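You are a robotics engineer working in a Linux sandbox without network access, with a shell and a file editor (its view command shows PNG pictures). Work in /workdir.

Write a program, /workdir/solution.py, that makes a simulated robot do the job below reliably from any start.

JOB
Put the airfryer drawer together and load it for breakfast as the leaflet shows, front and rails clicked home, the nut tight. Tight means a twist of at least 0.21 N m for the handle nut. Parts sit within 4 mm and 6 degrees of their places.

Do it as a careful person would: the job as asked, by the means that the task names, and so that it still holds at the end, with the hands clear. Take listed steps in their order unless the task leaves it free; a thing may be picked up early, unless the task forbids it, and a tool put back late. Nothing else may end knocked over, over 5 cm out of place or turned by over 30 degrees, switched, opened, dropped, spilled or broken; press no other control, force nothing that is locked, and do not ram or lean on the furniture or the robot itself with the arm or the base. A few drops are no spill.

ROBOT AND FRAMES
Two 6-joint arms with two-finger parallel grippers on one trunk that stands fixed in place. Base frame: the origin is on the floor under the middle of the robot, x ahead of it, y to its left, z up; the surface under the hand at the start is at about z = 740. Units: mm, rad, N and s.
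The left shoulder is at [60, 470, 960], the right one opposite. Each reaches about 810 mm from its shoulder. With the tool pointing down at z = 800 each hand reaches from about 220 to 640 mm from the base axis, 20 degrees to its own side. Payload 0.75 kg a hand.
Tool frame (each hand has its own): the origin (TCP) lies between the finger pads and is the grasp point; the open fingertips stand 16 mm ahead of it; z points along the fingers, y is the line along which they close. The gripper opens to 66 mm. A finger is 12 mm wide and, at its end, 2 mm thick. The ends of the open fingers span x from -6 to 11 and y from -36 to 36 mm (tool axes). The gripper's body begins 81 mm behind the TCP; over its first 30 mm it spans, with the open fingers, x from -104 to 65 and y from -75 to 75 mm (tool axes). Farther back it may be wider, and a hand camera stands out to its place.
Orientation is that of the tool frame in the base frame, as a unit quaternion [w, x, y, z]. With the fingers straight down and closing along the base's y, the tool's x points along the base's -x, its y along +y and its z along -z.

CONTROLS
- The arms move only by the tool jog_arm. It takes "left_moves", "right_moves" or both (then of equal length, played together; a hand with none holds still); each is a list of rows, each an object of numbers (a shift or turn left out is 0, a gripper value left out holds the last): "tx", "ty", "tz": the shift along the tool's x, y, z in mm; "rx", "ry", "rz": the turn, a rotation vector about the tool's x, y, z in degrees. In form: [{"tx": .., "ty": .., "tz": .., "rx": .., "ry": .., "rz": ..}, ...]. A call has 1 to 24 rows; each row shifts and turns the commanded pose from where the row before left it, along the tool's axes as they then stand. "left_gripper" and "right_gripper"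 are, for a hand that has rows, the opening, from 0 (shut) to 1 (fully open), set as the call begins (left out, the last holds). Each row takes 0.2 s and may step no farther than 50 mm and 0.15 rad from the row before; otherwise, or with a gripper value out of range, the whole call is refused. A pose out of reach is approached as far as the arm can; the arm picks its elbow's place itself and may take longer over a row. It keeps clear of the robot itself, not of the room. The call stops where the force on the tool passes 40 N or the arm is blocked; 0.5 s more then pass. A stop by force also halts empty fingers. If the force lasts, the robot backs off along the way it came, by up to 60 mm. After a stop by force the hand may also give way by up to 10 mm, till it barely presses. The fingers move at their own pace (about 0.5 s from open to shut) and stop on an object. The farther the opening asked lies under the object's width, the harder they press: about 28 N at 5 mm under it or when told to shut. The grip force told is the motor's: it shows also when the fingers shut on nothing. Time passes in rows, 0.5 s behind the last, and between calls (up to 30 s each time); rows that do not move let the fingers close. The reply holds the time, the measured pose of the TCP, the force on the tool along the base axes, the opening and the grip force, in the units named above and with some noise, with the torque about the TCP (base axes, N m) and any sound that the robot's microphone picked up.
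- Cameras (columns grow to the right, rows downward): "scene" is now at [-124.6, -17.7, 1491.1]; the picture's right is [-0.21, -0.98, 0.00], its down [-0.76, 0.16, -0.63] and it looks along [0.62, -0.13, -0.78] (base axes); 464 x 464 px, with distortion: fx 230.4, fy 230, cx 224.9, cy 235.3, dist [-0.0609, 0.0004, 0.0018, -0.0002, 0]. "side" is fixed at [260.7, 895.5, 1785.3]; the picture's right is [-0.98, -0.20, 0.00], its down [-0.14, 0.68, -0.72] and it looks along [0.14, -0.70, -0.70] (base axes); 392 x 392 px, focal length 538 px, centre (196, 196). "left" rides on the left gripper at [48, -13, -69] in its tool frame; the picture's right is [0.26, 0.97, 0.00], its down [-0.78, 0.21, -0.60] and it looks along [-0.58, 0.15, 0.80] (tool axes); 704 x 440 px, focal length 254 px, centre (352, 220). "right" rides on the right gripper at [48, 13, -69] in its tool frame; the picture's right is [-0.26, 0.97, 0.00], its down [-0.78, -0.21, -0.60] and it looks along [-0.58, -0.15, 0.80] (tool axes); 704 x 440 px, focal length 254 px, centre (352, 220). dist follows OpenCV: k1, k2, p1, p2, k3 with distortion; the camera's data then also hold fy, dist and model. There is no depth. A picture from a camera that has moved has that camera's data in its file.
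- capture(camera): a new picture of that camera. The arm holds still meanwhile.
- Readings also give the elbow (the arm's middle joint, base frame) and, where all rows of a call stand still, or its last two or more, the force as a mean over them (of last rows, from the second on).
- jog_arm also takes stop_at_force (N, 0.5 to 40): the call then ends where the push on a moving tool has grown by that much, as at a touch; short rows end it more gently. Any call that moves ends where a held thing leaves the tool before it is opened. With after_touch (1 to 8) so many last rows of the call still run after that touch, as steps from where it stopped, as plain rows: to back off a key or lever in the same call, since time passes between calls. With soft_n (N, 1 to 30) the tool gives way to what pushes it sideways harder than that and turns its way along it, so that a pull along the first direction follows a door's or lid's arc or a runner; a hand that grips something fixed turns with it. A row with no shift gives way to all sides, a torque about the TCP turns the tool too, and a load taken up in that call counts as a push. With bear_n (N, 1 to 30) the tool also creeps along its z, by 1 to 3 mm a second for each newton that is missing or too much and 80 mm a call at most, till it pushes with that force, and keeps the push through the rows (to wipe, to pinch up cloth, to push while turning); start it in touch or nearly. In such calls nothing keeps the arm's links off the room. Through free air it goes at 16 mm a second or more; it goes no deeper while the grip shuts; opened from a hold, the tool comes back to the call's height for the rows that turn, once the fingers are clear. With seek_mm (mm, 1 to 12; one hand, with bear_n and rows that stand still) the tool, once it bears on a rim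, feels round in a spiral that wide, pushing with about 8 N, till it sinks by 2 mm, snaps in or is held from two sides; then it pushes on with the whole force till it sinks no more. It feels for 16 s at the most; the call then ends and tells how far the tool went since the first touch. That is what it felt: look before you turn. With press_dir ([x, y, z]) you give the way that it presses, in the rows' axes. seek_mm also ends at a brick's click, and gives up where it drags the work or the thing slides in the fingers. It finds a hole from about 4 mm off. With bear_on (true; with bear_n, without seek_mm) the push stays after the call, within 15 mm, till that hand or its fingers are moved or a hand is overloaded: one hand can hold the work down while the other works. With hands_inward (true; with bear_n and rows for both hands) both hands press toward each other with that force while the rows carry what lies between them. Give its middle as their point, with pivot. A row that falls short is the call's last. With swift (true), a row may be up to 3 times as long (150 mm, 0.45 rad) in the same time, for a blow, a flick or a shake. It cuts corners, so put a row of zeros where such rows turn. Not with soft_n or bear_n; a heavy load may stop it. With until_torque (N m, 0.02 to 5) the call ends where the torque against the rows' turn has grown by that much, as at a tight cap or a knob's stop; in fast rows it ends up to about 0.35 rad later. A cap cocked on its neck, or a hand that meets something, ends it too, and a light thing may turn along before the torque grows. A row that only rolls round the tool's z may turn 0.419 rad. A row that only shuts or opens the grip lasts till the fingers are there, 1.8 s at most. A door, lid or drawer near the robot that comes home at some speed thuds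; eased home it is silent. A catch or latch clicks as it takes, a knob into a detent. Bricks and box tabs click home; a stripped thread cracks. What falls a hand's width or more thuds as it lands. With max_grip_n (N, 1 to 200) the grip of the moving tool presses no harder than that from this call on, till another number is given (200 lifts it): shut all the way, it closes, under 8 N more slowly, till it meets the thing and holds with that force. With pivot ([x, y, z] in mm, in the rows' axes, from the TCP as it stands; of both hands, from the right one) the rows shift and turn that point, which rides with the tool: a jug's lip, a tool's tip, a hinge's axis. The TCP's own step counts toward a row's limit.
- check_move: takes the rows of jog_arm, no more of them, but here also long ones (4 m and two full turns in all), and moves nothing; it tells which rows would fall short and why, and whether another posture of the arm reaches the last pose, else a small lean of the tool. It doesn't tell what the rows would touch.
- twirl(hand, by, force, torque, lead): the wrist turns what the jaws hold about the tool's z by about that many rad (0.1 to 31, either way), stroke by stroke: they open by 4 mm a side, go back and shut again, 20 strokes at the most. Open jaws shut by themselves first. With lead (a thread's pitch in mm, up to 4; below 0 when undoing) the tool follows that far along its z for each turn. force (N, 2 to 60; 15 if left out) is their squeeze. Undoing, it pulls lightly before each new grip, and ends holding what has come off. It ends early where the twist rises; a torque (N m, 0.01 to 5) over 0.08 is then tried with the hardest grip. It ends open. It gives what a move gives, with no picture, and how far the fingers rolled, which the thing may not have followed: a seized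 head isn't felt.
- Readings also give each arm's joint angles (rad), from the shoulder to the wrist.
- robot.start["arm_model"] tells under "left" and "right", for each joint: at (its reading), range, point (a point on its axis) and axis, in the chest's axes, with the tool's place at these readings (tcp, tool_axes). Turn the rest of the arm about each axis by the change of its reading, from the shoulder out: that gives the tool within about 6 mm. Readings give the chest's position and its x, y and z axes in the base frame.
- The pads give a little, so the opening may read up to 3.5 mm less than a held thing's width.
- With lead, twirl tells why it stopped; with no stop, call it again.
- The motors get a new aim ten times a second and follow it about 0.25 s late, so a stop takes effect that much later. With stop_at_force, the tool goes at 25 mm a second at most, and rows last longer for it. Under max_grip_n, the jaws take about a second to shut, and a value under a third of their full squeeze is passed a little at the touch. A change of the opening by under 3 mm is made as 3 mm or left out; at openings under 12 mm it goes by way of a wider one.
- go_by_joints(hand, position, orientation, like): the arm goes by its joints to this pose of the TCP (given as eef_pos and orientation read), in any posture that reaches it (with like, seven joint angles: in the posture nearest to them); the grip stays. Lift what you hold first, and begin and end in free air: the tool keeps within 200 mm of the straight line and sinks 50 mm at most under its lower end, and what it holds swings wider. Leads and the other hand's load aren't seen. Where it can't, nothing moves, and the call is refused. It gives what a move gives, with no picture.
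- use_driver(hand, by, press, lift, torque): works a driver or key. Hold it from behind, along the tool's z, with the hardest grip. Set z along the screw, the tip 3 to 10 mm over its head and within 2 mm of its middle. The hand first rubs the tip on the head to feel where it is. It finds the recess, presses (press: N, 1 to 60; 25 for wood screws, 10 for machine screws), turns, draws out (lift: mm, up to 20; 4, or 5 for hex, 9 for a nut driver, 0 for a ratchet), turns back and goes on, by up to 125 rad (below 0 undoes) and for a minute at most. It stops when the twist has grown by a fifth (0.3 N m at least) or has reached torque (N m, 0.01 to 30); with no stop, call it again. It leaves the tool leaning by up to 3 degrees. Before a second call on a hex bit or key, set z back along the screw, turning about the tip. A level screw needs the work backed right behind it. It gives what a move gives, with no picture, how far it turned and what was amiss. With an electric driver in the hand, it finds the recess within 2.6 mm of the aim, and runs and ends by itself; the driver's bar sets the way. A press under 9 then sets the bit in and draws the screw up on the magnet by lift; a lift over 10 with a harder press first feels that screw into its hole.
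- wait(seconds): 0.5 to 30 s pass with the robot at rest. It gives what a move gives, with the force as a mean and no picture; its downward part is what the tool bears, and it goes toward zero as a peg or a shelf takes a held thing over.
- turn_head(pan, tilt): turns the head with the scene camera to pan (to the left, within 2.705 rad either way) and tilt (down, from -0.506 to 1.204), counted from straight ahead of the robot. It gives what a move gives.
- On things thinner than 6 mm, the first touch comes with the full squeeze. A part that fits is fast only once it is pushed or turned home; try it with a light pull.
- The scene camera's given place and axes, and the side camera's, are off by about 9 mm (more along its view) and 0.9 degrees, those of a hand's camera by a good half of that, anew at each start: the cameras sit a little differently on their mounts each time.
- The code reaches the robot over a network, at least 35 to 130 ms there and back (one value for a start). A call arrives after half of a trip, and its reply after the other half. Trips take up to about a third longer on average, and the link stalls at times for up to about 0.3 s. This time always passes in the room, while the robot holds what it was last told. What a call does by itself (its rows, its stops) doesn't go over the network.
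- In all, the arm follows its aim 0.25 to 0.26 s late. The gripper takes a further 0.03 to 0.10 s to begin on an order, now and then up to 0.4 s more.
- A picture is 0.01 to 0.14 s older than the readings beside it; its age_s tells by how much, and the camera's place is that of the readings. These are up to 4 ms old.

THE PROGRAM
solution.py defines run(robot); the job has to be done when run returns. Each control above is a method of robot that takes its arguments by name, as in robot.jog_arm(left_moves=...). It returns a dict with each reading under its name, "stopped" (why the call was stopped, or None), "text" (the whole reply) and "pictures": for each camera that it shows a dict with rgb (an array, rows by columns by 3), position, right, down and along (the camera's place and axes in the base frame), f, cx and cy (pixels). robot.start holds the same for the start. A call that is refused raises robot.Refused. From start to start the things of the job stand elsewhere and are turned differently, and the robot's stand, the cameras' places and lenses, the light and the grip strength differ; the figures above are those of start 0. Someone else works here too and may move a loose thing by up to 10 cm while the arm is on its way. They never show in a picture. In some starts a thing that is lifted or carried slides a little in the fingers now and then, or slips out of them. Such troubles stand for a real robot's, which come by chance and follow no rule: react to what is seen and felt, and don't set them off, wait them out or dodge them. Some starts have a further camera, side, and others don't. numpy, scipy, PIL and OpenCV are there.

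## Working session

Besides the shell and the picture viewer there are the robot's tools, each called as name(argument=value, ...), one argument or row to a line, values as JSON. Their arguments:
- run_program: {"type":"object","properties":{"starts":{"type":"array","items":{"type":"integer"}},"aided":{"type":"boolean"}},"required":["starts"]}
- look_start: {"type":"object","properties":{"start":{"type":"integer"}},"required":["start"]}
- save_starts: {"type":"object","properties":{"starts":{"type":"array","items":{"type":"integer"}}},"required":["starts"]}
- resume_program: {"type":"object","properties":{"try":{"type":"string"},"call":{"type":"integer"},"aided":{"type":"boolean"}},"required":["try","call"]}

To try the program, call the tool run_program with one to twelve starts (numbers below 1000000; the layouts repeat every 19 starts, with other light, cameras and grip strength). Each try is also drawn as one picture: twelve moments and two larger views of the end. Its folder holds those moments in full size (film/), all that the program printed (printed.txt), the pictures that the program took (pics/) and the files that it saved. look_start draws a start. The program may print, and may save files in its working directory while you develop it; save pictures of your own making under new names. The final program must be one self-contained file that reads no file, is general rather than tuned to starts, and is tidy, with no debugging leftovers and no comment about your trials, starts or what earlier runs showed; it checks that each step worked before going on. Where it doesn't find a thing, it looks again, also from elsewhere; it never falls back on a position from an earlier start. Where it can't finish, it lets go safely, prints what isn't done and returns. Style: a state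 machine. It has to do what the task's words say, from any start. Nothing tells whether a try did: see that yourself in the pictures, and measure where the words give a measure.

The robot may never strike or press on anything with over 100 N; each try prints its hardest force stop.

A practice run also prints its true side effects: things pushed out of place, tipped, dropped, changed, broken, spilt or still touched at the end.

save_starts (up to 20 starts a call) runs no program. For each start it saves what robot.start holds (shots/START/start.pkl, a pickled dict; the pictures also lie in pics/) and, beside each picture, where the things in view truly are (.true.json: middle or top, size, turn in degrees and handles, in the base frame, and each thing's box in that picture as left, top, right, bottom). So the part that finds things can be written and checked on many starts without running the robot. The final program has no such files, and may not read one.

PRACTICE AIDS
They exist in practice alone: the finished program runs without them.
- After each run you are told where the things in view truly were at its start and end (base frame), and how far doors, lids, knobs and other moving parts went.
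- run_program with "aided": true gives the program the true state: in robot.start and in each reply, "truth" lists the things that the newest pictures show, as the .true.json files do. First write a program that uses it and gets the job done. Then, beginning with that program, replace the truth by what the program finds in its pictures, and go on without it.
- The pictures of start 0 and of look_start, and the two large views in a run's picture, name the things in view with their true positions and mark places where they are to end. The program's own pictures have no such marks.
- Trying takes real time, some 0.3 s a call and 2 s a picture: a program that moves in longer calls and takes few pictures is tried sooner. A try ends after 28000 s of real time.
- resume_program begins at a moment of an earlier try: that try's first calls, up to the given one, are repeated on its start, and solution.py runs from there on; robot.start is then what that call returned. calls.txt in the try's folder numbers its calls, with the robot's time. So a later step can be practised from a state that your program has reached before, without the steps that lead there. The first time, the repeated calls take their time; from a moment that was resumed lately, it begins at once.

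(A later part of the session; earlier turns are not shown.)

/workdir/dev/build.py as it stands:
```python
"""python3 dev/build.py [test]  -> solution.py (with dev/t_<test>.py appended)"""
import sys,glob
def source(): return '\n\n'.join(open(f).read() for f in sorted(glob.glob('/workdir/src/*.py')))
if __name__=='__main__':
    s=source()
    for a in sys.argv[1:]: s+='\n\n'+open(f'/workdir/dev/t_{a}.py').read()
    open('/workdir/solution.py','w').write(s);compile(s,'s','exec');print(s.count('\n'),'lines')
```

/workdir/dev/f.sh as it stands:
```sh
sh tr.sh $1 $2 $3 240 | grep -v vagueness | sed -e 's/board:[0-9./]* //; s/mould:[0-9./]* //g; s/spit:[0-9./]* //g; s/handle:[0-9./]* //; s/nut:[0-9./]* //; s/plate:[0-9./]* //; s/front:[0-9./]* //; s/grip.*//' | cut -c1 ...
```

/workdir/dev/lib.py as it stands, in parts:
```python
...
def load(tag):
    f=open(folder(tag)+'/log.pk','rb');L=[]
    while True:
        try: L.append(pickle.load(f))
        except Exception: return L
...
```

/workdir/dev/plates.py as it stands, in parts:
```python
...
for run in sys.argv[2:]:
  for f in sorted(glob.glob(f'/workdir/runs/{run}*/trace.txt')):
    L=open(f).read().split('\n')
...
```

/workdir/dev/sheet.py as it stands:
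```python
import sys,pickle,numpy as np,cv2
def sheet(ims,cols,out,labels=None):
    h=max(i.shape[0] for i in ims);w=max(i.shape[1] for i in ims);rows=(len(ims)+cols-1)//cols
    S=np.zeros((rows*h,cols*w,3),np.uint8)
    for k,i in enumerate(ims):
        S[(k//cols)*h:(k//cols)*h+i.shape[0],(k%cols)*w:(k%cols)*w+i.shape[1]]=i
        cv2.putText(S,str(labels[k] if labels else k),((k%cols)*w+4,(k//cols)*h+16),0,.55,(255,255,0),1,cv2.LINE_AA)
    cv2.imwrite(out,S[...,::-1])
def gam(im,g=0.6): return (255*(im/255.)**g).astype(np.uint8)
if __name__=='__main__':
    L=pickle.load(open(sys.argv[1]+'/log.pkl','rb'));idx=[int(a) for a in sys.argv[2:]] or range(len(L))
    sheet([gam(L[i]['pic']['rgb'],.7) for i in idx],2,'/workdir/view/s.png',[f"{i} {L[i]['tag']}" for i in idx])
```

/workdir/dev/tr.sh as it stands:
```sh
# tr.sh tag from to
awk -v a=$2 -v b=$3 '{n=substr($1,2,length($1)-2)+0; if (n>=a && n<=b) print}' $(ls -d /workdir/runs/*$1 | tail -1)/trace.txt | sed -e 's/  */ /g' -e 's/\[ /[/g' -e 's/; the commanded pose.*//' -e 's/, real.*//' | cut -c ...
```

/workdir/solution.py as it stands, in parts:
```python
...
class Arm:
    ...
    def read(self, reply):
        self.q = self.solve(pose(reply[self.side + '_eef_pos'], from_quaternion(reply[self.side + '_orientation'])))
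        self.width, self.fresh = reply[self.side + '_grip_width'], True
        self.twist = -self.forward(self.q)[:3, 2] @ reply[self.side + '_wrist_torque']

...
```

```bash
cd /workdir/dev; export OMP_NUM_THREADS=1 OPENBLAS_NUM_THREADS=1 PYTHONPATH=.:$PYTHONPATH; grep -h "left the tool\|has left the fingers\|thud" ../runs/0[345]*/trace.txt -H | grep '!!\|thud' | sed 's#../runs/##; s#/trace.txt##' | cut -c1-150 | grep -v "recover: the" ; ls -d ../runs/0[345]*/ | wc -l; cat ../src/c_parts.py | sed -n 1,144p
```

```text
040_start206:[991] !! push_home: the rail has left the fingers
040_start207:[1030] !! push_home: the rail has left the fingers
040_start212:[964] !! fetch: the right hand was stopped: stopped in row 9 (right hand): the held thing left the tool; the commanded pose is now the me
041_start206:[200] !! fetch: the right hand was stopped in lifting: stopped in row 9 (right hand): the held thing left the tool; the commanded pose is
041_start206:[286]    jog_arm: None thud, thud, thud, thud
041_start206:[296]    jog_arm: None thud, thud
041_start207:[1015] !! fetch: the right hand was stopped in lifting: stopped in row 8 (right hand): the held thing left the tool; the commanded pose i
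041_start214:[941] !! fetch: the rail has left the fingers
041_start214:[1049] !! fetch: the right hand was stopped in lifting: stopped in row 7 (right hand): the held thing left the tool; the commanded pose i
045_start206:[91] !! set_down: the right hand was stopped on its way: stopped in row 5 (right hand): the held thing left the tool; the commanded pose 
047_start310:[1116] !! fit_in: the right hand was stopped on its way: stopped in row 9 (right hand): the held thing left the tool; the commanded pose 
048_start330:[911] !! fetch: the right hand was stopped in lifting: stopped in row 7 (right hand): the held thing left the tool; the commanded pose is
049_start313:[67] !! fetch: the rail has left the fingers
049_start314:[1063] !! fetch: the right hand was stopped in lifting: stopped in row 6 (right hand): the held thing left the tool; the commanded pose i
69
# ---------------------------------------------------------------- the parts, each with its origin at its foot

TABLE_TOP, BOARD_TOP = 740., 748.
BOARD_HALF = np.array([450., 165.])
RACK_MIDDLE, RACK_HALF, RACK_RISE = np.array([345., 0.]), np.array([83., 40.]), 4.


def pan_shape():
    s = Shape(4.).outline(np.vstack([round_rectangle(94.9 - k, 79.9 - k, 11.5 - k, z)
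                                     for k, z in ((5.5, 0), (1.6, 1.6), (0, 5.5), (0, 77.7))]), tone=-1)
    for k in (1, -1):
        s.block(box(-86.5, 86.5, k * 79.5, k * 77.5, 3, 77.6)).block(box(k * 94.5, k * 92.5, -71.5, 71.5, 3, 77.6))
        s.solid(box(105.5, 109.5, k * 28.2, k * 51.8, 9.8, 35.4))
        for j in (1, -1):
            s.block([(j * x, k * y, z) for x, y in ((94.5, 71.5), (91.5, 76.5), (86.5, 79.5), (86.5, 77.5), (92.5, 71.5))
                     for z in (3, 77.6)])
            s.block(box(j * 81.2, j * 84.6, k * 77, k * 80, 77.6, 83))
    return s.block(box(-92.5, 92.5, -77.5, 77.5, 2, 3)).solid(box(93, 118, -62, 62, 0, 9.8), tone=-1).done()


def front_shape():
    s = Shape(4.).solid(box(-9.8, 9.7, -84.95, 84.95, -.3, 83.9), tone=-1).solid(box(9, 37.5, -13.5, 13.5, 22.5, 44), tone=-1)
    s.solid(lathe((2.7, 44), (2.7, 74.3), x=26.4, n=12), crease=0)
    return s.mark([(10, y, z) for y, z in ((-80, 72), (80, 72), (80, 79), (-80, 79))], (1, 0, 0), tone=1).done()


def handle_shape():
    shaft = np.vstack([round_rectangle(12.3 - k, 8.9 - k, 4.8 - k, x, n=4)[:, [2, 0, 1]] + [0, 0, 8.9]
                       for x, k in ((19.6, 0), (80.6, 0), (84, 1.5), (85.4, 4.5))])
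    s = Shape(3.).solid(box(-14.5, 20.3, -13.9, 13.9, 0, 17.6), tone=-1).solid(shaft, tone=-1, crease=0)
    s.mark(ring(3.7, 17.6, n=12), tone=-1).mark(ring(3.7, 0, n=12), -UP, tone=-1)
    return s.mark(rectangle(30.4, 78.35, -7.95, 7.95, 17.9), tone=-1).done()


def nut_shape():
    s = Shape(3.).solid(lathe((14.95, 4.3), (14.95, 14.8))).block(lathe((7, 0), (7, 4.3), n=12))
    return s.mark(ring(3.25, 14.8, n=12), tone=-1).mark(ring(3.2, 0, n=12), -UP, tone=-1).done()


def plate_shape():
    s = Shape(4.).solid(box(-88.05, 88.05, -73.1, 73.1, 12, 15)).solid(box(-4.1, 4.1, -14.3, 14.3, 15, 49.8), tone=-1)
    for i, j in itertools.product((1, -1), repeat=2):
        s.mark(ring(21.5, 15, 45 * i, 36.1 * j)).block(box(78 * i, 82 * i, 63 * j, 67 * j, 0, 12))
    return s.done()


def mould_shape():
    s = Shape(3.).solid(lathe((19.7, 0), (20.45, 20)), seam=20).solid(lathe((20.45, 20), (23.9, 39.4)), seam=20)
    return s.mark(ring(21., 39.5)).done()


def rail_shape():
    s = Shape(3.).solid(box(-80, 80, -5.3, 5.3, 0, 16))
    for a, b in zip((None, -60, -20, 20, 60), (-60, -20, 20, 60, None)):
        side = [(-80, 16), (-80, 26)] if a is None else [(a + 3, 16), (a + 3, 21), (a + 7, 26)]
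        side += [(80, 16), (80, 26)] if b is None else [(b - 3, 16), (b - 3, 21), (b - 7, 26)]
        s.solid([(x, y, z) for x, z in side for y in (-1.9, 1.9)])
    return s.done()


def spit_shape():
    """Unlike the other parts, a spit has its origin in the middle of its sausage. Its axis is y."""
    def along_y(*steps, n):
        return lathe(*steps, n=n)[:, [0, 2, 1]]
    s = Shape(4.).solid(along_y(*[(r, k * y) for k in (1, -1) for r, y in ((4, 56.2), (8.5, 53.3), (11.1, 48.5))], n=20), crease=0)
    return s.solid(along_y((1.5, -91.5), (1.5, 99.5), n=8)).solid(along_y((3.7, -108.5), (3.7, -91.5), n=12), tone=-1).done()


def board_shape():
    """The board, with its origin on its top, and the two bars of the rack for the spits."""
    s = Shape(10.).solid(box(-450, 450, -165, 165, -8, 0), crease=0)
    return s.block(box(261, 429, -78.5, -71.5, 0, 23)).block(box(261, 429, 71.5, 78.5, 0, 23)).done()


def finger_shape(k):
    """The finger on the side k of the tool's y, with the grip shut."""
    def section(z, x0, x1, inner, outer):
        return [(x, k * y, z) for x in (x0, x1) for y in (inner, outer)]
    s = Shape().block(section(16, -3.4, 6.4, 0, 1.8) + section(-28, -19, 15.3, 4.3, 21))
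    s.block(section(-28, -19, 15.3, 4.3, 21) + section(-40, -24, 21, 5, 32) + section(-81, -32, 24, 7, 42))
    return s.done()


def wrist_shape():
    s = Shape(10.).block(box(-104, 65, -75, 75, -111, -81)).block(box(-50, 50, -55, 55, -230, -111))
    return s.block(box(32, 66, -30, 30, -85, -62)).done()


FINGERS = {k: finger_shape(k) for k in (1, -1)}
WRIST = wrist_shape()
FOREARM_SHAPE = Shape(25.).block(box(-38, 38, -38, 38, -30, 320)).done()


def hand_bodies(T, width):
    return [(FINGERS[k], T @ pose((0, k * width / 2, 0))) for k in (1, -1)] + [(WRIST, T)]


# Straight edges of a finger as its camera sees them: two ends, and the way from the dark side to the light one.
FINGER_EDGES = np.array([[(6.4, .05, 16), (-3.4, .05, 16), (0, 0, 1)],
                         [(-4.02, .21, 14), (-19.67, 4.48, -30), (-1, 0, 0)],
                         [(6.86, 2.66, 14), (14.69, 19.72, -25), (1, 0, 0)],
                         [(.78, 2.21, -5), (6.51, 4.86, -33), (1, 0, 0)],
                         [(-1.05, 2.24, -5), (-9.85, 4.59, -30), (-1, 0, 0)]])


class Kind:
    """What is known beforehand of a kind of part.

    spots are points inside it, which have its colour in any picture; rests are the turns in which it can lie on a
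    top, each with the period of its look about the vertical (0 where it is round). Some parts look the same from
    both ends but for a dark patch at one of them: badge holds points on that. Round parts have an axis."""

    def __init__(self, name, shape, spots=(), rests=(), middle=None, badge=None, axis=None):
        self.name, self.shape, self.spots, self.badge = name, shape, np.array(spots, float).reshape(-1, 3), badge
        self.middle, self.axis = shape.centre if middle is None else np.array(middle, float), axis
        self.rests = []
        for R, period in rests:
            foot = R @ self.middle * [1, 1, 0] + UP * (shape.all @ R[2]).min()
            self.rests.append((pose(-foot, R), period * DEG))
        self.period = self.rests[0][1] if rests else 2 * np.pi
        self.twins = [pose(R=rz(a)) for a in np.arange(0, 6.28, self.period or np.pi / 12)]
        self.passable = name in ('front', 'handle', 'rail', 'spit')

    def alike(self, A, B, within=3.):
        """Whether two poses put the part in about the same place."""
        ends = self.shape.centre + np.eye(3) * self.shape.radius / 3
        return min(np.linalg.norm(apply(A @ twin, ends) - apply(B, ends), axis=1).max() for twin in self.twins) < within


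UPRIGHT = np.eye(3)
KINDS = {kind.name: kind for kind in (
    Kind('board', board_shape()),
    Kind('pan', pan_shape(), [(x, y, 30) for x in (-70, 0, 70) for y in (-55, 0, 55)], [(UPRIGHT, 360)], (0, 0, 30),
         np.mgrid[104:115:5, -20:21:5, 10:11].reshape(3, -1).T),
    Kind('front', front_shape(), [(0, y, z) for y in (-65, 0, 65) for z in (15, 55)],
                  [(UPRIGHT, 360), (ry(-90 * DEG), 360), (ry(38.5 * DEG), 360)], (0, 0, 42)),
    Kind('handle', handle_shape(), [(x, 0, 9) for x in (12, 25, 45, 65, 78)], [(UPRIGHT, 360)]),
    Kind('nut', nut_shape(), [(x, y, 9) for x in (-7, 7) for y in (-7, 7)], [(UPRIGHT, 0)], axis=UP),
    Kind('plate', plate_shape(), [(0, y, z) for y in (-7, 7) for z in (28, 40)], [(UPRIGHT, 180)]),
    Kind('mould', mould_shape(), [(x, y, z) for x, y, z in ((0, 0, 8), (12, 0, 30), (-12, 0, 30), (0, 12, 30), (0, -12, 30))],
                  [(UPRIGHT, 0)], axis=UP),
    Kind('rail', rail_shape(), [(x, 0, 9) for x in (-70, -35, 0, 35, 70)], [(UPRIGHT, 180), (rx(90 * DEG), 360)]),
    Kind('spit', spit_shape(), [(0, y, 0) for y in (-44, -22, 0, 22, 44)], [(UPRIGHT, 360)], (0, 0, 0),
         np.mgrid[0:1, -105:-94:2, 0:1].reshape(3, -1).T, EY))}
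```

```bash
cd /workdir/dev; export OMP_NUM_THREADS=1 OPENBLAS_NUM_THREADS=1 PYTHONPATH=.:$PYTHONPATH; cat > tmp.py <<'EOF'
from lib import *
for tag,n in (('045_start206',91),('047_start310',1116),('041_start206',200),('048_start330',911),('049_start314',1063),('049_start313',66)):
    L=load(tag)
    print(tag)
    for e in L:
        if n-4<=e[0]<=n and e[1]=='jog_arm':
            r=e[3];print('  ',e[0],round(r['clock'],1),r['right_eef_pos'],r['right_grip_width'],str(r['stopped'])[:50])
EOF
python3 tmp.py; sh f.sh 045_start206 84 110 | head -20; sh f.sh 047_start310 1110 1135
```

```text
045_start206
   87 208.6 [366.1, 89.5, 769.6] 27.4 None
   88 209.7 [366.5, 89.4, 769.5] 9.8 None
   89 212.1 [364.5, 88.0, 794.8] 9.8 None
   91 214.2 [369.7, 84.0, 834.0] 0.0 stopped in row 5 (right hand): the held thing left
047_start310
   1112 1952.0 [485.2, -411.1, 772.8] 33.8 None
   1113 1954.3 [485.1, -411.1, 772.9] 21.6 None
   1114 1956.7 [483.7, -410.8, 802.4] 21.6 None
   1116 1959.8 [488.9, -392.3, 913.3] 0.0 stopped in row 9 (right hand): the held thing left
041_start206
   196 523.7 [367.6, 81.5, 785.4] 27.0 None
   197 525.2 [366.3, 81.7, 785.2] 27.0 None
   198 527.2 [365.5, 91.2, 768.5] 27.0 None
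   199 528.3 [366.0, 90.9, 768.5] 9.8 None
   200 531.2 [365.6, 89.8, 797.7] 0.0 stopped in row 9 (right hand): the held thing left
048_start330
   908 1580.3 [484.8, -454.3, 789.7] 32.2 None
   909 1582.3 [491.1, -453.0, 770.9] 32.2 None
   910 1583.9 [491.4, -453.4, 770.9] 21.3 None
   911 1586.3 [491.6, -453.7, 801.8] 0.0 stopped in row 7 (right hand): the held thing left
049_start314
   1059 1883.5 [438.6, -353.4, 792.4] 32.6 None
   1060 1885.6 [441.5, -352.7, 773.0] 32.6 None
   1061 1887.1 [443.1, -353.2, 773.0] 32.6 None
   1062 1888.7 [444.5, -353.9, 773.2] 21.4 None
   1063 1891.2 [445.1, -353.6, 801.2] 0.0 stopped in row 6 (right hand): the held thing left
049_start313
   62 158.5 [414.3, -92.2, 788.0] 27.0 None
   63 159.9 [413.8, -92.0, 788.2] 27.0 None
   64 161.9 [413.5, -92.4, 769.6] 27.0 None
   65 162.9 [413.4, -92.7, 769.7] 10.0 None
   66 165.4 [412.1, -93.5, 797.9] 3.0 None
[84] look r rail:0.73/140 rail:0.79/95 
[88] closed 9.8 [-0.7 0. -0.6] rot[-0. -0.2 -0. ]
[90] look r rail:0.76/86 rail:0.81/86 
[90] == set_down rail (212 s
[91] jog_arm: stopped in row 5 (right hand): the held thing left the tool
[91] !! set_down: the right hand was stopped on its way: stopped in row 5 (right hand): the held thing left the tool
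[91] == recover (214 s
[92] look r rail:0.23/76 rail:0.82/38 
[92] !! recover: the rail has left the fingers
[92] == recover (214 s
[92] == search rail (214 s
[98] look l pan:0.76/38 rail:0.84/60 
[98] == arrange (230 s
[98] == fetch nut cost 0.4 left tilt -20 at [0. 0. 10.] to [610.6 493.2] (230 s
[101] look l pan:0.80/33 rail:0.82/70 
[103] look l rail:0.83/72 
[1110] look r 
[1113] closed 21.6 [0. -0. 0.1] rot[-0. 0.1 0. ]
[1115] look r 
[1115] == fit_in spit (1957 s
[1116] jog_arm: stopped in row 9 (right hand): the held thing left the tool
[1116] !! fit_in: the right hand was stopped on its way: stopped in row 9 (right hand): the held thing left the tool
[1116] == recover (1960 s
[1117] look r 
[1117] !! recover: the spit has left the fingers
[1117] == recover (1960 s
[1117] == search spit (1960 s
[1120] look r 
[1120] == fetch spit cost 0.0 right tilt 0 at [0. 0. 0.5] final (1964 s
[1123] look r 
[1125] look r 
[1129] closed 21.6 [0. 0. 0.3] rot[-0. 0.2 -0. ]
[1131] look r 
[1131] == fit_in spit (1982 s
[1134] look r seat [0.8 0.1 30.6] rot[-0.9 -0.9 -0.1] 
```

```bash
cd /workdir/dev; python3 build.py log; python3 -c "import ast;ast.parse(open('../solution.py').read())"
```

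```text
3050 lines
```

run_program(
  starts=[400,401,402,403,404,405,406,407,408,409,410,415],
  aided=true,
)

```text
start 400: the program ran to its end; ended at 835 s after 346 calls; force stops 2, the hardest at 40 N; side effects: none; picture: runs/050_start400/film.png
truly, at the start (base frame, mm): fryer pan middle [545.0, -61.0, 789.0], turned -90.0 degrees; drawer handle middle [415.0, -230.0, 757.0], turned -90.0 degrees; crisper plate middle [559.0, 236.0, 773.0], turned 88.0 degrees; teal egg mould middle [330.0, 223.0, 768.0], turned 18.0 degrees; orange egg mould middle [330.0, 355.0, 768.0], turned 148.0 degrees; orange egg mould middle [406.0, 274.0, 768.0], turned -96.0 degrees; teal egg mould middle [504.0, 490.0, 760.0], turned 124.0 degrees; sausage spit middle [486.0, -355.0, 763.0], turned -90.0 degrees; sausage spit middle [486.0, -395.0, 763.0], turned -90.0 degrees; sausage spit middle [486.0, -435.0, 763.0], turned -90.0 degrees; sausage spit middle [486.0, -475.0, 763.0], turned -90.0 degrees; drawer front middle [550.0, -254.0, 790.0], turned -90.0 degrees; handle nut middle [371.0, -212.0, 755.0], turned -100.0 degrees; notched rail middle [415.0, -50.0, 761.0], turned -90.0 degrees; notched rail middle [363.0, -50.0, 761.0], turned -90.0 degrees; white kitchen board middle [490.0, -70.0, 755.0], turned -90.0 degrees
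truly, at the end (base frame, mm): fryer pan middle [429.0, -15.0, 799.0], turned 107.0 degrees; drawer handle middle [520.0, 7.0, 757.0], turned -74.0 degrees; crisper plate middle [559.0, 236.0, 773.0], turned 88.0 degrees; teal egg mould middle [330.0, 223.0, 768.0], turned 18.0 degrees; orange egg mould middle [330.0, 355.0, 768.0], turned 148.0 degrees; orange egg mould middle [406.0, 274.0, 768.0], turned -96.0 degrees; teal egg mould middle [504.0, 490.0, 760.0], turned 124.0 degrees; sausage spit middle [486.0, -354.0, 763.0], turned -90.0 degrees; sausage spit middle [486.0, -394.0, 763.0], turned -90.0 degrees; sausage spit middle [486.0, -434.0, 763.0], turned -90.0 degrees; sausage spit middle [486.0, -474.0, 763.0], turned -90.0 degrees; drawer front middle [397.0, 88.0, 820.0], turned 107.0 degrees; handle nut middle [431.0, 54.0, 756.0], turned -25.0 degrees; notched rail middle [635.0, -445.0, 761.0], turned -91.0 degrees; notched rail middle [544.0, 362.0, 761.0], turned 0.0 degrees; white kitchen board middle [490.0, -70.0, 755.0], turned -90.0 degrees
[176] fetch: the right hand was stopped on its way: stopped in row 5 (right hand): the force on 
[180] fetch: the handle is not where it was
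[287] decide: there is no way to put the handle in
[345] decide: there is no way to put the handle in
[345] decide: there is no way to put the handle in
[345] decide: there is no way to put the handle in
[345] decide: there is no way to put the handle in
[345] decide: there is no way to put the handle in
[345] decide: there is no way to put the handle in
JUDGE 14/14 seen, worst 466.2 handle[-163  -93  -65]y179t0 plate[ 214 -198  -14]y-19t0 mould[223  61 -14]y0t0 mould[349 -50 -14]y0t0 mould[250 -99 -14]y0t0
calls 346 clock 805 real 1058 cpu 262 troubles 9

start 401: the program ran to its end; ended at 2060 s after 1250 calls; force stops 0; side effects: none; picture: runs/050_start401/film.png
truly, at the start (base frame, mm): fryer pan middle [588.0, -123.0, 789.0], turned 131.0 degrees; drawer handle middle [417.0, -290.0, 757.0], turned -88.0 degrees; crisper plate middle [599.0, 176.0, 769.0], turned 176.0 degrees; teal egg mould middle [322.0, 49.0, 768.0], turned -21.0 degrees; orange egg mould middle [321.0, 221.0, 768.0], turned -70.0 degrees; orange egg mould middle [475.0, 300.0, 768.0], turned -176.0 degrees; teal egg mould middle [478.0, 380.0, 760.0], turned 146.0 degrees; sausage spit middle [491.0, -413.0, 763.0], turned -88.0 degrees; sausage spit middle [493.0, -453.0, 763.0], turned -88.0 degrees; sausage spit middle [494.0, -492.0, 763.0], turned -88.0 degrees; sausage spit middle [495.0, -532.0, 763.0], turned -88.0 degrees; drawer front middle [552.0, -310.0, 790.0], turned -88.0 degrees; handle nut middle [343.0, -303.0, 755.0], turned 43.0 degrees; notched rail middle [411.0, -110.0, 761.0], turned -88.0 degrees; notched rail middle [359.0, -112.0, 761.0], turned -88.0 degrees; white kitchen board middle [486.0, -128.0, 755.0], turned -88.0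 degrees
truly, at the end (base frame, mm): fryer pan middle [429.0, -56.0, 789.0], turned -67.0 degrees; drawer handle middle [490.0, -200.0, 812.0], turned -70.0 degrees; crisper plate middle [427.0, -48.0, 777.0], turned 113.0 degrees; teal egg mould middle [442.0, 8.0, 772.0], turned 5.0 degrees; orange egg mould middle [477.0, -75.0, 772.0], turned -180.0 degrees; orange egg mould middle [376.0, -21.0, 772.0], turned 115.0 degrees; teal egg mould middle [411.0, -104.0, 772.0], turned 168.0 degrees; sausage spit middle [397.0, 7.0, 832.0], turned -66.0 degrees; sausage spit middle [429.0, -66.0, 832.0], turned -67.0 degrees; sausage spit middle [413.0, -30.0, 832.0], turned -67.0 degrees; sausage spit middle [444.0, -103.0, 832.0], turned -67.0 degrees; drawer front middle [473.0, -157.0, 800.0], turned -67.0 degrees; handle nut middle [477.0, -168.0, 829.0], turned 87.0 degrees; notched rail middle [497.0, -15.0, 827.0], turned 113.0 degrees; notched rail middle [353.0, -77.0, 827.0], turned -67.0 degrees
[1042] check: the spit does not sit in its place
[1074] set_right: the left hand was stopped: stopped in row 2 (left hand): the held thing left th
[1249] The drawer is put together and loaded.
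JUDGE 14/14 seen, worst 3.7 plate[3 1 0]y0t0 mould[4 1 0]y0t0 mould[4 1 0]y0t0
calls 1250 clock 2060 real 2114 cpu 241 troubles 2

start 402: the program ran to its end; ended at 2003 s after 1213 calls; force stops 0; side effects: none; picture: runs/050_start402/film.png
truly, at the start (base frame, mm): fryer pan middle [623.0, -133.0, 789.0], turned 96.0 degrees; drawer handle middle [315.0, -375.0, 755.0], turned 106.0 degrees; crisper plate middle [589.0, 145.0, 773.0], turned 146.0 degrees; teal egg mould middle [360.0, 281.0, 768.0], turned 158.0 degrees; orange egg mould middle [327.0, 155.0, 768.0], turned 35.0 degrees; orange egg mould middle [409.0, 185.0, 768.0], turned 164.0 degrees; teal egg mould middle [482.0, 335.0, 768.0], turned -140.0 degrees; sausage spit middle [486.0, -398.0, 763.0], turned -90.0 degrees; sausage spit middle [486.0, -438.0, 763.0], turned -90.0 degrees; sausage spit middle [486.0, -478.0, 763.0], turned -90.0 degrees; sausage spit middle [486.0, -518.0, 763.0], turned -90.0 degrees; drawer front middle [550.0, -297.0, 790.0], turned -90.0 degrees; handle nut middle [357.0, -273.0, 755.0], turned -90.0 degrees; notched rail middle [414.0, -93.0, 761.0], turned -90.0 degrees; notched rail middle [355.0, -78.0, 753.0], turned -100.0 degrees; white kitchen board middle [489.0, -113.0, 755.0], turned -90.0 degrees
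truly, at the end (base frame, mm): fryer pan middle [452.0, -20.0, 789.0], turned -29.0 degrees; drawer handle middle [588.0, -98.0, 812.0], turned -33.0 degrees; crisper plate middle [443.0, -15.0, 777.0], turned 151.0 degrees; teal egg mould middle [421.0, 38.0, 772.0], turned 139.0 degrees; orange egg mould middle [500.0, -6.0, 772.0], turned -26.0 degrees; orange egg mould middle [386.0, -25.0, 772.0], turned 150.0 degrees; teal egg mould middle [465.0, -68.0, 772.0], turned -81.0 degrees; sausage spit middle [459.0, -28.0, 832.0], turned -29.0 degrees; sausage spit middle [423.0, -10.0, 832.0], turned -29.0 degrees; sausage spit middle [388.0, 11.0, 832.0], turned -29.0 degrees; sausage spit middle [494.0, -47.0, 832.0], turned -29.0 degrees; drawer front middle [548.0, -74.0, 800.0], turned -29.0 degrees; handle nut middle [558.0, -80.0, 829.0], turned -32.0 degrees; notched rail middle [481.0, 54.0, 827.0], turned -30.0 degrees; notched rail middle [404.0, -83.0, 827.0], turned 151.0 degrees
[1212] The drawer is put together and loaded.
JUDGE 14/14 seen, worst 2.3 
calls 1213 clock 2003 real 2167 cpu 278 troubles 0

start 403: the program ran to its end; ended at 2001 s after 1215 calls; force stops 0; side effects: none; picture: runs/050_start403/film.png
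truly, at the start (base frame, mm): fryer pan middle [495.0, -111.0, 789.0], turned -90.0 degrees; drawer handle middle [365.0, -280.0, 757.0], turned -90.0 degrees; crisper plate middle [545.0, 127.0, 773.0], turned -69.0 degrees; teal egg mould middle [277.0, 242.0, 768.0], turned 124.0 degrees; orange egg mould middle [298.0, 123.0, 768.0], turned -108.0 degrees; orange egg mould middle [355.0, 205.0, 768.0], turned -90.0 degrees; teal egg mould middle [472.0, 381.0, 760.0], turned -95.0 degrees; sausage spit middle [436.0, -404.0, 763.0], turned -90.0 degrees; sausage spit middle [436.0, -444.0, 763.0], turned -90.0 degrees; sausage spit middle [436.0, -484.0, 763.0], turned -90.0 degrees; sausage spit middle [436.0, -524.0, 763.0], turned -90.0 degrees; drawer front middle [500.0, -304.0, 790.0], turned -90.0 degrees; handle nut middle [308.0, -280.0, 755.0], turned -90.0 degrees; notched rail middle [365.0, -100.0, 761.0], turned -90.0 degrees; notched rail middle [313.0, -100.0, 761.0], turned -90.0 degrees; white kitchen board middle [440.0, -120.0, 755.0], turned -90.0 degrees
truly, at the end (base frame, mm): fryer pan middle [383.0, -60.0, 789.0], turned -61.0 degrees; drawer handle middle [456.0, -198.0, 812.0], turned -65.0 degrees; crisper plate middle [377.0, -51.0, 777.0], turned -61.0 degrees; teal egg mould middle [387.0, 6.0, 772.0], turned 81.0 degrees; orange egg mould middle [324.0, -29.0, 772.0], turned -126.0 degrees; orange egg mould middle [431.0, -74.0, 772.0], turned 178.0 degrees; teal egg mould middle [367.0, -108.0, 772.0], turned -67.0 degrees; sausage spit middle [344.0, 1.0, 832.0], turned -61.0 degrees; sausage spit middle [364.0, -35.0, 832.0], turned -61.0 degrees; sausage spit middle [383.0, -70.0, 832.0], turned -61.0 degrees; sausage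 spit middle [402.0, -105.0, 832.0], turned -61.0 degrees; drawer front middle [435.0, -156.0, 800.0], turned -61.0 degrees; handle nut middle [441.0, -166.0, 829.0], turned -60.0 degrees; notched rail middle [446.0, -12.0, 827.0], turned -61.0 degrees; notched rail middle [308.0, -88.0, 827.0], turned -61.0 degrees; orange t-shirt middle [634.0, 554.0, 775.0], its own corners (two of the hem, then the upper outer ends) [[693.0, 579.0, 741.0], [643.0, 532.0, 741.0], [528.0, 565.0, 741.0], [609.0, 593.0, 741.0]], the middle of its top edge [618.0, 575.0, 817.0], 17% lying open
[189] push_home: the front did not click home
[939] push_home: the rail did not click home
[1033] fetch: the right hand was stopped in lifting: stopped in row 9 (right hand): the held thin
[1034] recover: the spit has left the fingers
[1214] The drawer is put together and loaded.
JUDGE 14/14 seen, worst 3.2 handle[-1 -3  0]y-4t0
calls 1215 clock 2001 real 2124 cpu 290 troubles 4

start 404: the program ran to its end; ended at 840 s after 328 calls; force stops 0; side effects: none; picture: runs/050_start404/film.png
truly, at the start (base frame, mm): fryer pan middle [538.0, -15.0, 789.0], turned 178.0 degrees; drawer handle middle [437.0, -258.0, 757.0], turned -4.0 degrees; crisper plate middle [570.0, 361.0, 769.0], turned -29.0 degrees; teal egg mould middle [466.0, 156.0, 768.0], turned -66.0 degrees; orange egg mould middle [325.0, 323.0, 768.0], turned 121.0 degrees; orange egg mould middle [401.0, 306.0, 768.0], turned -91.0 degrees; teal egg mould middle [402.0, 386.0, 768.0], turned -91.0 degrees; sausage spit middle [476.0, -304.0, 763.0], turned -91.0 degrees; sausage spit middle [475.0, -344.0, 763.0], turned -91.0 degrees; sausage spit middle [475.0, -384.0, 763.0], turned -91.0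 degrees; sausage spit middle [474.0, -424.0, 763.0], turned -91.0 degrees; drawer front middle [541.0, -204.0, 790.0], turned -91.0 degrees; handle nut middle [330.0, -175.0, 755.0], turned 89.0 degrees; notched rail middle [408.0, 1.0, 761.0], turned -91.0 degrees; notched rail middle [343.0, 5.0, 753.0], turned -90.0 degrees; white kitchen board middle [482.0, -20.0, 755.0], turned -91.0 degrees
truly, at the end (base frame, mm): fryer pan middle [454.0, 3.0, 789.0], turned 178.0 degrees; drawer handle middle [437.0, -258.0, 757.0], turned -4.0 degrees; crisper plate middle [570.0, 361.0, 769.0], turned -29.0 degrees; teal egg mould middle [466.0, 156.0, 768.0], turned -66.0 degrees; orange egg mould middle [325.0, 323.0, 768.0], turned 121.0 degrees; orange egg mould middle [401.0, 306.0, 768.0], turned -91.0 degrees; teal egg mould middle [402.0, 386.0, 768.0], turned -91.0 degrees; sausage spit middle [476.0, -304.0, 763.0], turned -91.0 degrees; sausage spit middle [475.0, -344.0, 763.0], turned -91.0 degrees; sausage spit middle [475.0, -384.0, 763.0], turned -91.0 degrees; sausage spit middle [474.0, -424.0, 763.0], turned -91.0 degrees; drawer front middle [581.0, -113.0, 772.0], turned 132.0 degrees; handle nut middle [330.0, -175.0, 755.0], turned 89.0 degrees; notched rail middle [608.0, 139.0, 761.0], turned 112.0 degrees; notched rail middle [445.0, 230.0, 761.0], turned 178.0 degrees; white kitchen board middle [482.0, -20.0, 755.0], turned -91.0 degrees
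[131] fetch: the front is no longer before the fingers
[160] decide: there is no way to put the front in
e "solution.py", line 3042, in run
    with contextlib.redirect_stdout(out): job.step()
                                          ~~~~~~~~^^
  File "solution.py", line 2461, in step
    self.state = self.state()
                 ~~~~~~~~~~^^
  File "solution.py", line 2593, in arrange
    self.way, blockers = plan_drag(world, self.fixed, self.reluctance, *hemmed[:1])
                         ~~~~~~~~~^^^^^^^^^^^^^^^^^^^^^^^^^^^^^^^^^^^^^^^^^^^^^^^^^
  File "solution.py", line 2042, in plan_drag
    stations = np.flatnonzero(gaps[list(taken).index(hemmed)] > 45)
                                   ~~~~~~~~~~~~~~~~~^^^^^^^^
ValueError: <<run_path>.Thing object at 0x7f46f8346990> is not in list

JUDGE 14/14 seen, worst 436.0 handle[-149  261  -55]y178t0 plate[ -92 -362   -8]y-27t4 mould[ -40 -117   -4]y0t0 mould[ 197 -279   -4]y0t0 mould[ 120 -265   -4]y0t0
calls 328 clock 836 real 993 cpu 219 troubles 2

start 405: the program ran to its end; ended at 1957 s after 1179 calls; force stops 0; side effects: none; picture: runs/050_start405/film.png
truly, at the start (base frame, mm): fryer pan middle [558.0, -153.0, 789.0], turned -86.0 degrees; drawer handle middle [404.0, -287.0, 757.0], turned -89.0 degrees; crisper plate middle [584.0, 121.0, 773.0], turned 152.0 degrees; teal egg mould middle [393.0, 85.0, 768.0], turned -9.0 degrees; orange egg mould middle [326.0, 31.0, 768.0], turned -97.0 degrees; orange egg mould middle [459.0, 333.0, 766.0], turned -20.0 degrees; teal egg mould middle [520.0, 368.0, 760.0], turned -153.0 degrees; sausage spit middle [477.0, -410.0, 763.0], turned -89.0 degrees; sausage spit middle [478.0, -450.0, 763.0], turned -89.0 degrees; sausage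 spit middle [478.0, -490.0, 763.0], turned -89.0 degrees; sausage spit middle [479.0, -530.0, 763.0], turned -89.0 degrees; drawer front middle [539.0, -309.0, 790.0], turned -89.0 degrees; handle nut middle [355.0, -296.0, 755.0], turned 78.0 degrees; notched rail middle [401.0, -107.0, 761.0], turned -89.0 degrees; notched rail middle [349.0, -108.0, 761.0], turned -89.0 degrees; white kitchen board middle [476.0, -126.0, 755.0], turned -89.0 degrees
truly, at the end (base frame, mm): fryer pan middle [420.0, -37.0, 789.0], turned -60.0 degrees; drawer handle middle [497.0, -173.0, 812.0], turned -63.0 degrees; crisper plate middle [415.0, -27.0, 777.0], turned 120.0 degrees; teal egg mould middle [423.0, 30.0, 772.0], turned -62.0 degrees; orange egg mould middle [469.0, -48.0, 772.0], turned -140.0 degrees; orange egg mould middle [361.0, -6.0, 772.0], turned 157.0 degrees; teal egg mould middle [406.0, -84.0, 772.0], turned -130.0 degrees; sausage spit middle [380.0, 23.0, 832.0], turned -60.0 degrees; sausage spit middle [401.0, -11.0, 832.0], turned -60.0 degrees; sausage spit middle [420.0, -47.0, 832.0], turned -60.0 degrees; sausage spit middle [440.0, -81.0, 832.0], turned -60.0 degrees; drawer front middle [475.0, -132.0, 800.0], turned -60.0 degrees; handle nut middle [481.0, -142.0, 829.0], turned -49.0 degrees; notched rail middle [482.0, 12.0, 827.0], turned 120.0 degrees; notched rail middle [346.0, -67.0, 827.0], turned -60.0 degrees
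[62] fetch: the orange mould is no longer before the fingers
[1111] fit_in: the right hand was stopped on its way: stopped in row 9 (right hand): the held thi
[1112] recover: the spit has left the fingers
[1178] The drawer is put together and loaded.
JUDGE 14/14 seen, worst 1.5 
calls 1179 clock 1957 real 1980 cpu 217 troubles 3

start 406: the program ran to its end; ended at 2003 s after 1169 calls; force stops 0; side effects: none; picture: runs/050_start406/film.png
truly, at the start (base frame, mm): fryer pan middle [590.0, -210.0, 789.0], turned -163.0 degrees; drawer handle middle [415.0, -330.0, 757.0], turned -90.0 degrees; crisper plate middle [623.0, 112.0, 769.0], turned -105.0 degrees; teal egg mould middle [386.0, 294.0, 765.0], turned -38.0 degrees; orange egg mould middle [315.0, 60.0, 766.0], turned 121.0 degrees; orange egg mould middle [485.0, 295.0, 765.0], turned -70.0 degrees; teal egg mould middle [407.0, 151.0, 768.0], turned -33.0 degrees; sausage spit middle [486.0, -454.0, 763.0], turned -90.0 degrees; sausage spit middle [486.0, -494.0, 763.0], turned -90.0 degrees; sausage spit middle [486.0, -534.0, 763.0], turned -90.0 degrees; sausage spit middle [486.0, -574.0, 763.0], turned -90.0 degrees; drawer front middle [550.0, -354.0, 790.0], turned -90.0 degrees; handle nut middle [358.0, -330.0, 755.0], turned -90.0 degrees; notched rail middle [403.0, -139.0, 753.0], turned 87.0 degrees; notched rail middle [363.0, -150.0, 761.0], turned -90.0 degrees; white kitchen board middle [490.0, -170.0, 755.0], turned -90.0 degrees
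truly, at the end (base frame, mm): fryer pan middle [405.0, -52.0, 789.0], turned -89.0 degrees; drawer handle middle [407.0, -208.0, 812.0], turned -92.0 degrees; crisper plate middle [403.0, -42.0, 777.0], turned -89.0 degrees; teal egg mould middle [368.0, -88.0, 772.0], turned 152.0 degrees; orange egg mould middle [366.0, 2.0, 772.0], turned 68.0 degrees; orange egg mould middle [440.0, -87.0, 772.0], turned 149.0 degrees; teal egg mould middle [438.0, 3.0, 772.0], turned -60.0 degrees; sausage spit middle [398.0, 20.0, 832.0], turned -89.0 degrees; sausage spit middle [400.0, -21.0, 832.0], turned -89.0 degrees; sausage spit middle [401.0, -61.0, 832.0], turned -89.0 degrees; sausage spit middle [402.0, -100.0, 832.0], turned -89.0 degrees; drawer front middle [407.0, -162.0, 800.0], turned -89.0 degrees; handle nut middle [407.0, -174.0, 829.0], turned -132.0 degrees; notched rail middle [483.0, -39.0, 827.0], turned -89.0 degrees; notched rail middle [326.0, -42.0, 827.0], turned -89.0 degrees
[1168] The drawer is put together and loaded.
JUDGE 14/14 seen, worst 3.0 mould[ 2 -2  0]y0t0
calls 1169 clock 2002 real 2054 cpu 235 troubles 0

start 407: the program ran to its end; ended at 2080 s after 1275 calls; force stops 0; side effects: none; picture: runs/050_start407/film.png
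truly, at the start (base frame, mm): fryer pan middle [610.0, 56.0, 789.0], turned -102.0 degrees; drawer handle middle [351.0, -220.0, 757.0], turned 176.0 degrees; crisper plate middle [572.0, 382.0, 773.0], turned 82.0 degrees; teal egg mould middle [327.0, 328.0, 768.0], turned 30.0 degrees; orange egg mould middle [365.0, 179.0, 768.0], turned 87.0 degrees; orange egg mould middle [405.0, 341.0, 768.0], turned -91.0 degrees; teal egg mould middle [428.0, 534.0, 760.0], turned -120.0 degrees; sausage spit middle [474.0, -270.0, 763.0], turned -91.0 degrees; sausage spit middle [473.0, -310.0, 763.0], turned -91.0 degrees; sausage spit middle [472.0, -350.0, 763.0], turned -91.0 degrees; sausage spit middle [471.0, -390.0, 763.0], turned -91.0 degrees; drawer front middle [540.0, -171.0, 790.0], turned -91.0 degrees; handle nut middle [348.0, -143.0, 755.0], turned -91.0 degrees; notched rail middle [409.0, 36.0, 761.0], turned -91.0 degrees; notched rail middle [357.0, 37.0, 761.0], turned -91.0 degrees; white kitchen board middle [484.0, 15.0, 755.0], turned -91.0 degrees
truly, at the end (base frame, mm): fryer pan middle [408.0, 5.0, 789.0], turned 172.0 degrees; drawer handle middle [253.0, 26.0, 812.0], turned 170.0 degrees; crisper plate middle [417.0, 3.0, 777.0], turned 173.0 degrees; teal egg mould middle [457.0, -38.0, 772.0], turned 86.0 degrees; orange egg mould middle [467.0, 33.0, 772.0], turned 50.0 degrees; orange egg mould middle [368.0, -27.0, 772.0], turned -116.0 degrees; teal egg mould middle [378.0, 44.0, 772.0], turned 163.0 degrees; sausage spit middle [401.0, 11.0, 832.0], turned 172.0 degrees; sausage spit middle [480.0, 1.0, 832.0], turned 172.0 degrees; sausage spit middle [440.0, 5.0, 832.0], turned 172.0 degrees; sausage spit middle [361.0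, 18.0, 832.0], turned 172.0 degrees; drawer front middle [299.0, 19.0, 800.0], turned 173.0 degrees; handle nut middle [287.0, 21.0, 829.0], turned 151.0 degrees; notched rail middle [429.0, 81.0, 827.0], turned -7.0 degrees; notched rail middle [409.0, -74.0, 827.0], turned 172.0 degrees
[273] fetch: the right hand was stopped in lifting: stopped in row 9 (right hand): the held thin
[274] recover: the handle has left the fingers
[681] fetch: the plate is no longer before the fingers
[1274] The drawer is put together and loaded.
JUDGE 14/14 seen, worst 2.5 
calls 1275 clock 2080 real 2147 cpu 250 troubles 3

start 408: the program ran to its end; ended at 1934 s after 1161 calls; force stops 0; side effects: none; picture: runs/050_start408/film.png
truly, at the start (base frame, mm): fryer pan middle [614.0, -111.0, 789.0], turned 108.0 degrees; drawer handle middle [348.0, -358.0, 757.0], turned -1.0 degrees; crisper plate middle [639.0, 199.0, 769.0], turned -99.0 degrees; teal egg mould middle [441.0, 40.0, 768.0], turned 4.0 degrees; orange egg mould middle [332.0, 278.0, 768.0], turned 92.0 degrees; orange egg mould middle [503.0, 308.0, 768.0], turned 113.0 degrees; teal egg mould middle [431.0, 299.0, 768.0], turned 75.0 degrees; sausage spit middle [486.0, -405.0, 763.0], turned -90.0 degrees; sausage spit middle [486.0, -445.0, 763.0], turned -90.0 degrees; sausage spit middle [486.0, -485.0, 763.0], turned -90.0 degrees; sausage spit middle [486.0, -525.0, 763.0], turned -90.0 degrees; drawer front middle [550.0, -304.0, 790.0], turned -90.0 degrees; handle nut middle [358.0, -280.0, 755.0], turned -90.0 degrees; notched rail middle [415.0, -100.0, 761.0], turned -90.0 degrees; notched rail middle [365.0, -82.0, 753.0], turned 76.0 degrees; white kitchen board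 middle [490.0, -120.0, 755.0], turned -90.0 degrees
truly, at the end (base frame, mm): fryer pan middle [419.0, -46.0, 789.0], turned -85.0 degrees; drawer handle middle [429.0, -202.0, 812.0], turned -90.0 degrees; crisper plate middle [418.0, -34.0, 777.0], turned -86.0 degrees; teal egg mould middle [450.0, 14.0, 772.0], turned -81.0 degrees; orange egg mould middle [378.0, 9.0, 772.0], turned 80.0 degrees; orange egg mould middle [457.0, -76.0, 772.0], turned -20.0 degrees; teal egg mould middle [385.0, -81.0, 772.0], turned 63.0 degrees; sausage spit middle [409.0, 25.0, 832.0], turned -85.0 degrees; sausage spit middle [410.0, -14.0, 832.0], turned -85.0 degrees; sausage spit middle [415.0, -54.0, 832.0], turned -85.0 degrees; sausage spit middle [418.0, -94.0, 832.0], turned -85.0 degrees; drawer front middle [428.0, -155.0, 800.0], turned -85.0 degrees; handle nut middle [429.0, -167.0, 829.0], turned -58.0 degrees; notched rail middle [339.0, -41.0, 827.0], turned -85.0 degrees; notched rail middle [496.0, -28.0, 827.0], turned 95.0 degrees
[860] check: the plate does not sit in its place
[1160] The drawer is put together and loaded.
JUDGE 14/14 seen, worst 3.7 handle[-1 -4  0]y-5t0
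calls 1161 clock 1934 real 1968 cpu 242 troubles 1

start 409: the program ran to its end; ended at 1992 s after 1144 calls; force stops 0; side effects: none; picture: runs/050_start409/film.png
truly, at the start (base frame, mm): fryer pan middle [545.0, -69.0, 789.0], turned 60.0 degrees; drawer handle middle [265.0, -385.0, 754.0], turned 91.0 degrees; crisper plate middle [534.0, 286.0, 773.0], turned -49.0 degrees; teal egg mould middle [277.0, 139.0, 768.0], turned 36.0 degrees; orange egg mould middle [404.0, 125.0, 768.0], turned 133.0 degrees; orange egg mould middle [355.0, 255.0, 768.0], turned -90.0 degrees; teal egg mould middle [354.0, 377.0, 768.0], turned 105.0 degrees; sausage spit middle [436.0, -355.0, 763.0], turned -90.0 degrees; sausage spit middle [436.0, -395.0, 763.0], turned -90.0 degrees; sausage spit middle [436.0, -435.0, 763.0], turned -90.0 degrees; sausage spit middle [436.0, -475.0, 763.0], turned -90.0 degrees; drawer front middle [500.0, -254.0, 790.0], turned -90.0 degrees; handle nut middle [294.0, -215.0, 755.0], turned -100.0 degrees; notched rail middle [365.0, -50.0, 761.0], turned -90.0 degrees; notched rail middle [313.0, -50.0, 761.0], turned -90.0 degrees; white kitchen board middle [440.0, -70.0, 755.0], turned -90.0 degrees
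truly, at the end (base frame, mm): fryer pan middle [377.0, -29.0, 789.0], turned -68.0 degrees; drawer handle middle [437.0, -174.0, 812.0], turned -67.0 degrees; crisper plate middle [373.0, -19.0, 777.0], turned -68.0 degrees; teal egg mould middle [389.0, 36.0, 772.0], turned -19.0 degrees; orange egg mould middle [323.0, 9.0, 772.0], turned 142.0 degrees; orange egg mould middle [423.0, -48.0, 772.0], turned -170.0 degrees; teal egg mould middle [357.0, -74.0, 772.0], turned 111.0 degrees; sausage spit middle [391.0, -75.0, 832.0], turned -68.0 degrees; sausage spit middle [360.0, -1.0, 832.0], turned -68.0 degrees; sausage spit middle [344.0, 35.0, 832.0], turned -68.0 degrees; sausage spit middle [376.0, -38.0, 832.0], turned -68.0 degrees; drawer front middle [418.0, -131.0, 800.0], turned -67.0 degrees; handle nut middle [423.0, -142.0, 829.0], turned -97.0 degrees; notched rail middle [300.0, -49.0, 827.0], turned -67.0 degrees; notched rail middle [445.0, 11.0, 827.0], turned -67.0 degrees
[1143] The drawer is put together and loaded.
JUDGE 14/14 seen, worst 2.1 
calls 1144 clock 1992 real 1977 cpu 213 troubles 0

start 410: the program ran to its end; ended at 1851 s after 1103 calls; force stops 0; side effects: none; picture: runs/050_start410/film.png
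truly, at the start (base frame, mm): fryer pan middle [579.0, -33.0, 789.0], turned 72.0 degrees; drawer handle middle [410.0, -162.0, 757.0], turned -77.0 degrees; crisper plate middle [605.0, 207.0, 769.0], turned -6.0 degrees; teal egg mould middle [315.0, 185.0, 766.0], turned -6.0 degrees; orange egg mould middle [313.0, 411.0, 765.0], turned -103.0 degrees; orange egg mould middle [491.0, 523.0, 760.0], turned -116.0 degrees; teal egg mould middle [439.0, 396.0, 768.0], turned -94.0 degrees; sausage spit middle [486.0, -304.0, 763.0], turned -90.0 degrees; sausage spit middle [486.0, -344.0, 763.0], turned -90.0 degrees; sausage spit middle [486.0, -384.0, 763.0], turned -90.0 degrees; sausage spit middle [486.0, -424.0, 763.0], turned -90.0 degrees; drawer front middle [550.0, -204.0, 790.0], turned -90.0 degrees; handle nut middle [358.0, -180.0, 755.0], turned -90.0 degrees; notched rail middle [433.0, 11.0, 753.0], turned 97.0 degrees; notched rail middle [363.0, 0.0, 761.0], turned -90.0 degrees; white kitchen board middle [490.0, -20.0, 755.0], turned -90.0 degrees
truly, at the end (base frame, mm): fryer pan middle [419.0, 2.0, 789.0], turned 170.0 degrees; drawer handle middle [265.0, 29.0, 812.0], turned 167.0 degrees; crisper plate middle [431.0, -1.0, 777.0], turned -9.0 degrees; teal egg mould middle [393.0, 41.0, 772.0], turned 36.0 degrees; orange egg mould middle [482.0, 27.0, 772.0], turned 44.0 degrees; orange egg mould middle [381.0, -30.0, 772.0], turned -100.0 degrees; teal egg mould middle [470.0, -44.0, 772.0], turned -69.0 degrees; sausage spit middle [412.0, 6.0, 832.0], turned 170.0 degrees; sausage spit middle [491.0, -6.0, 832.0], turned 170.0 degrees; sausage spit middle [452.0, 2.0, 832.0], turned 170.0 degrees; sausage spit middle [373.0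, 15.0, 832.0], turned 170.0 degrees; drawer front middle [311.0, 20.0, 800.0], turned 170.0 degrees; handle nut middle [299.0, 22.0, 829.0], turned 156.0 degrees; notched rail middle [417.0, -78.0, 827.0], turned -10.0 degrees; notched rail middle [443.0, 77.0, 827.0], turned -10.0 degrees
[1102] The drawer is put together and loaded.
JUDGE 14/14 seen, worst 2.7 
calls 1103 clock 1851 real 1955 cpu 241 troubles 0

start 415: the program ran to its end; ended at 2103 s after 1293 calls; force stops 0; side effects: none; picture: runs/050_start415/film.png
truly, at the start (base frame, mm): fryer pan middle [623.0, 130.0, 789.0], turned -88.0 degrees; drawer handle middle [344.0, -271.0, 757.0], turned -70.0 degrees; crisper plate middle [557.0, 342.0, 773.0], turned -89.0 degrees; teal egg mould middle [369.0, 229.0, 768.0], turned 3.0 degrees; orange egg mould middle [305.0, 412.0, 765.0], turned 9.0 degrees; orange egg mould middle [400.0, 403.0, 768.0], turned -89.0 degrees; teal egg mould middle [515.0, 483.0, 768.0], turned -18.0 degrees; sausage spit middle [494.0, -204.0, 763.0], turned -89.0 degrees; sausage spit middle [495.0, -244.0, 763.0], turned -89.0 degrees; sausage spit middle [496.0, -284.0, 763.0], turned -89.0 degrees; sausage spit middle [496.0, -324.0, 763.0], turned -89.0 degrees; drawer front middle [545.0, -58.0, 772.0], turned 14.0 degrees; handle nut middle [363.0, -82.0, 755.0], turned -89.0 degrees; notched rail middle [411.0, 44.0, 753.0], turned -102.0 degrees; notched rail middle [365.0, 98.0, 761.0], turned -89.0 degrees; white kitchen board middle [492.0, 80.0, 755.0], turned -89.0 degrees
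truly, at the end (base frame, mm): fryer pan middle [442.0, -16.0, 789.0], turned -23.0 degrees; drawer handle middle [586.0, -77.0, 812.0], turned -24.0 degrees; crisper plate middle [432.0, -13.0, 777.0], turned 157.0 degrees; teal egg mould middle [459.0, -64.0, 772.0], turned 36.0 degrees; orange egg mould middle [377.0, -29.0, 772.0], turned 120.0 degrees; orange egg mould middle [488.0, 2.0, 772.0], turned 179.0 degrees; teal egg mould middle [404.0, 37.0, 772.0], turned -11.0 degrees; sausage spit middle [374.0, 8.0, 832.0], turned -23.0 degrees; sausage spit middle [485.0, -39.0, 832.0], turned -23.0 degrees; sausage spit middle [449.0, -23.0, 832.0], turned -23.0 degrees; sausage spit middle [411.0, -8.0, 832.0], turned -23.0 degrees; drawer front middle [543.0, -59.0, 800.0], turned -23.0 degrees; handle nut middle [554.0, -64.0, 829.0], turned 14.0 degrees; notched rail middle [462.0, 60.0, 827.0], turned 157.0 degrees; notched rail middle [400.0, -84.0, 827.0], turned 157.0 degrees
[1292] The drawer is put together and loaded.
JUDGE 14/14 seen, worst 2.4 
calls 1293 clock 2102 real 2086 cpu 240 troubles 0
```

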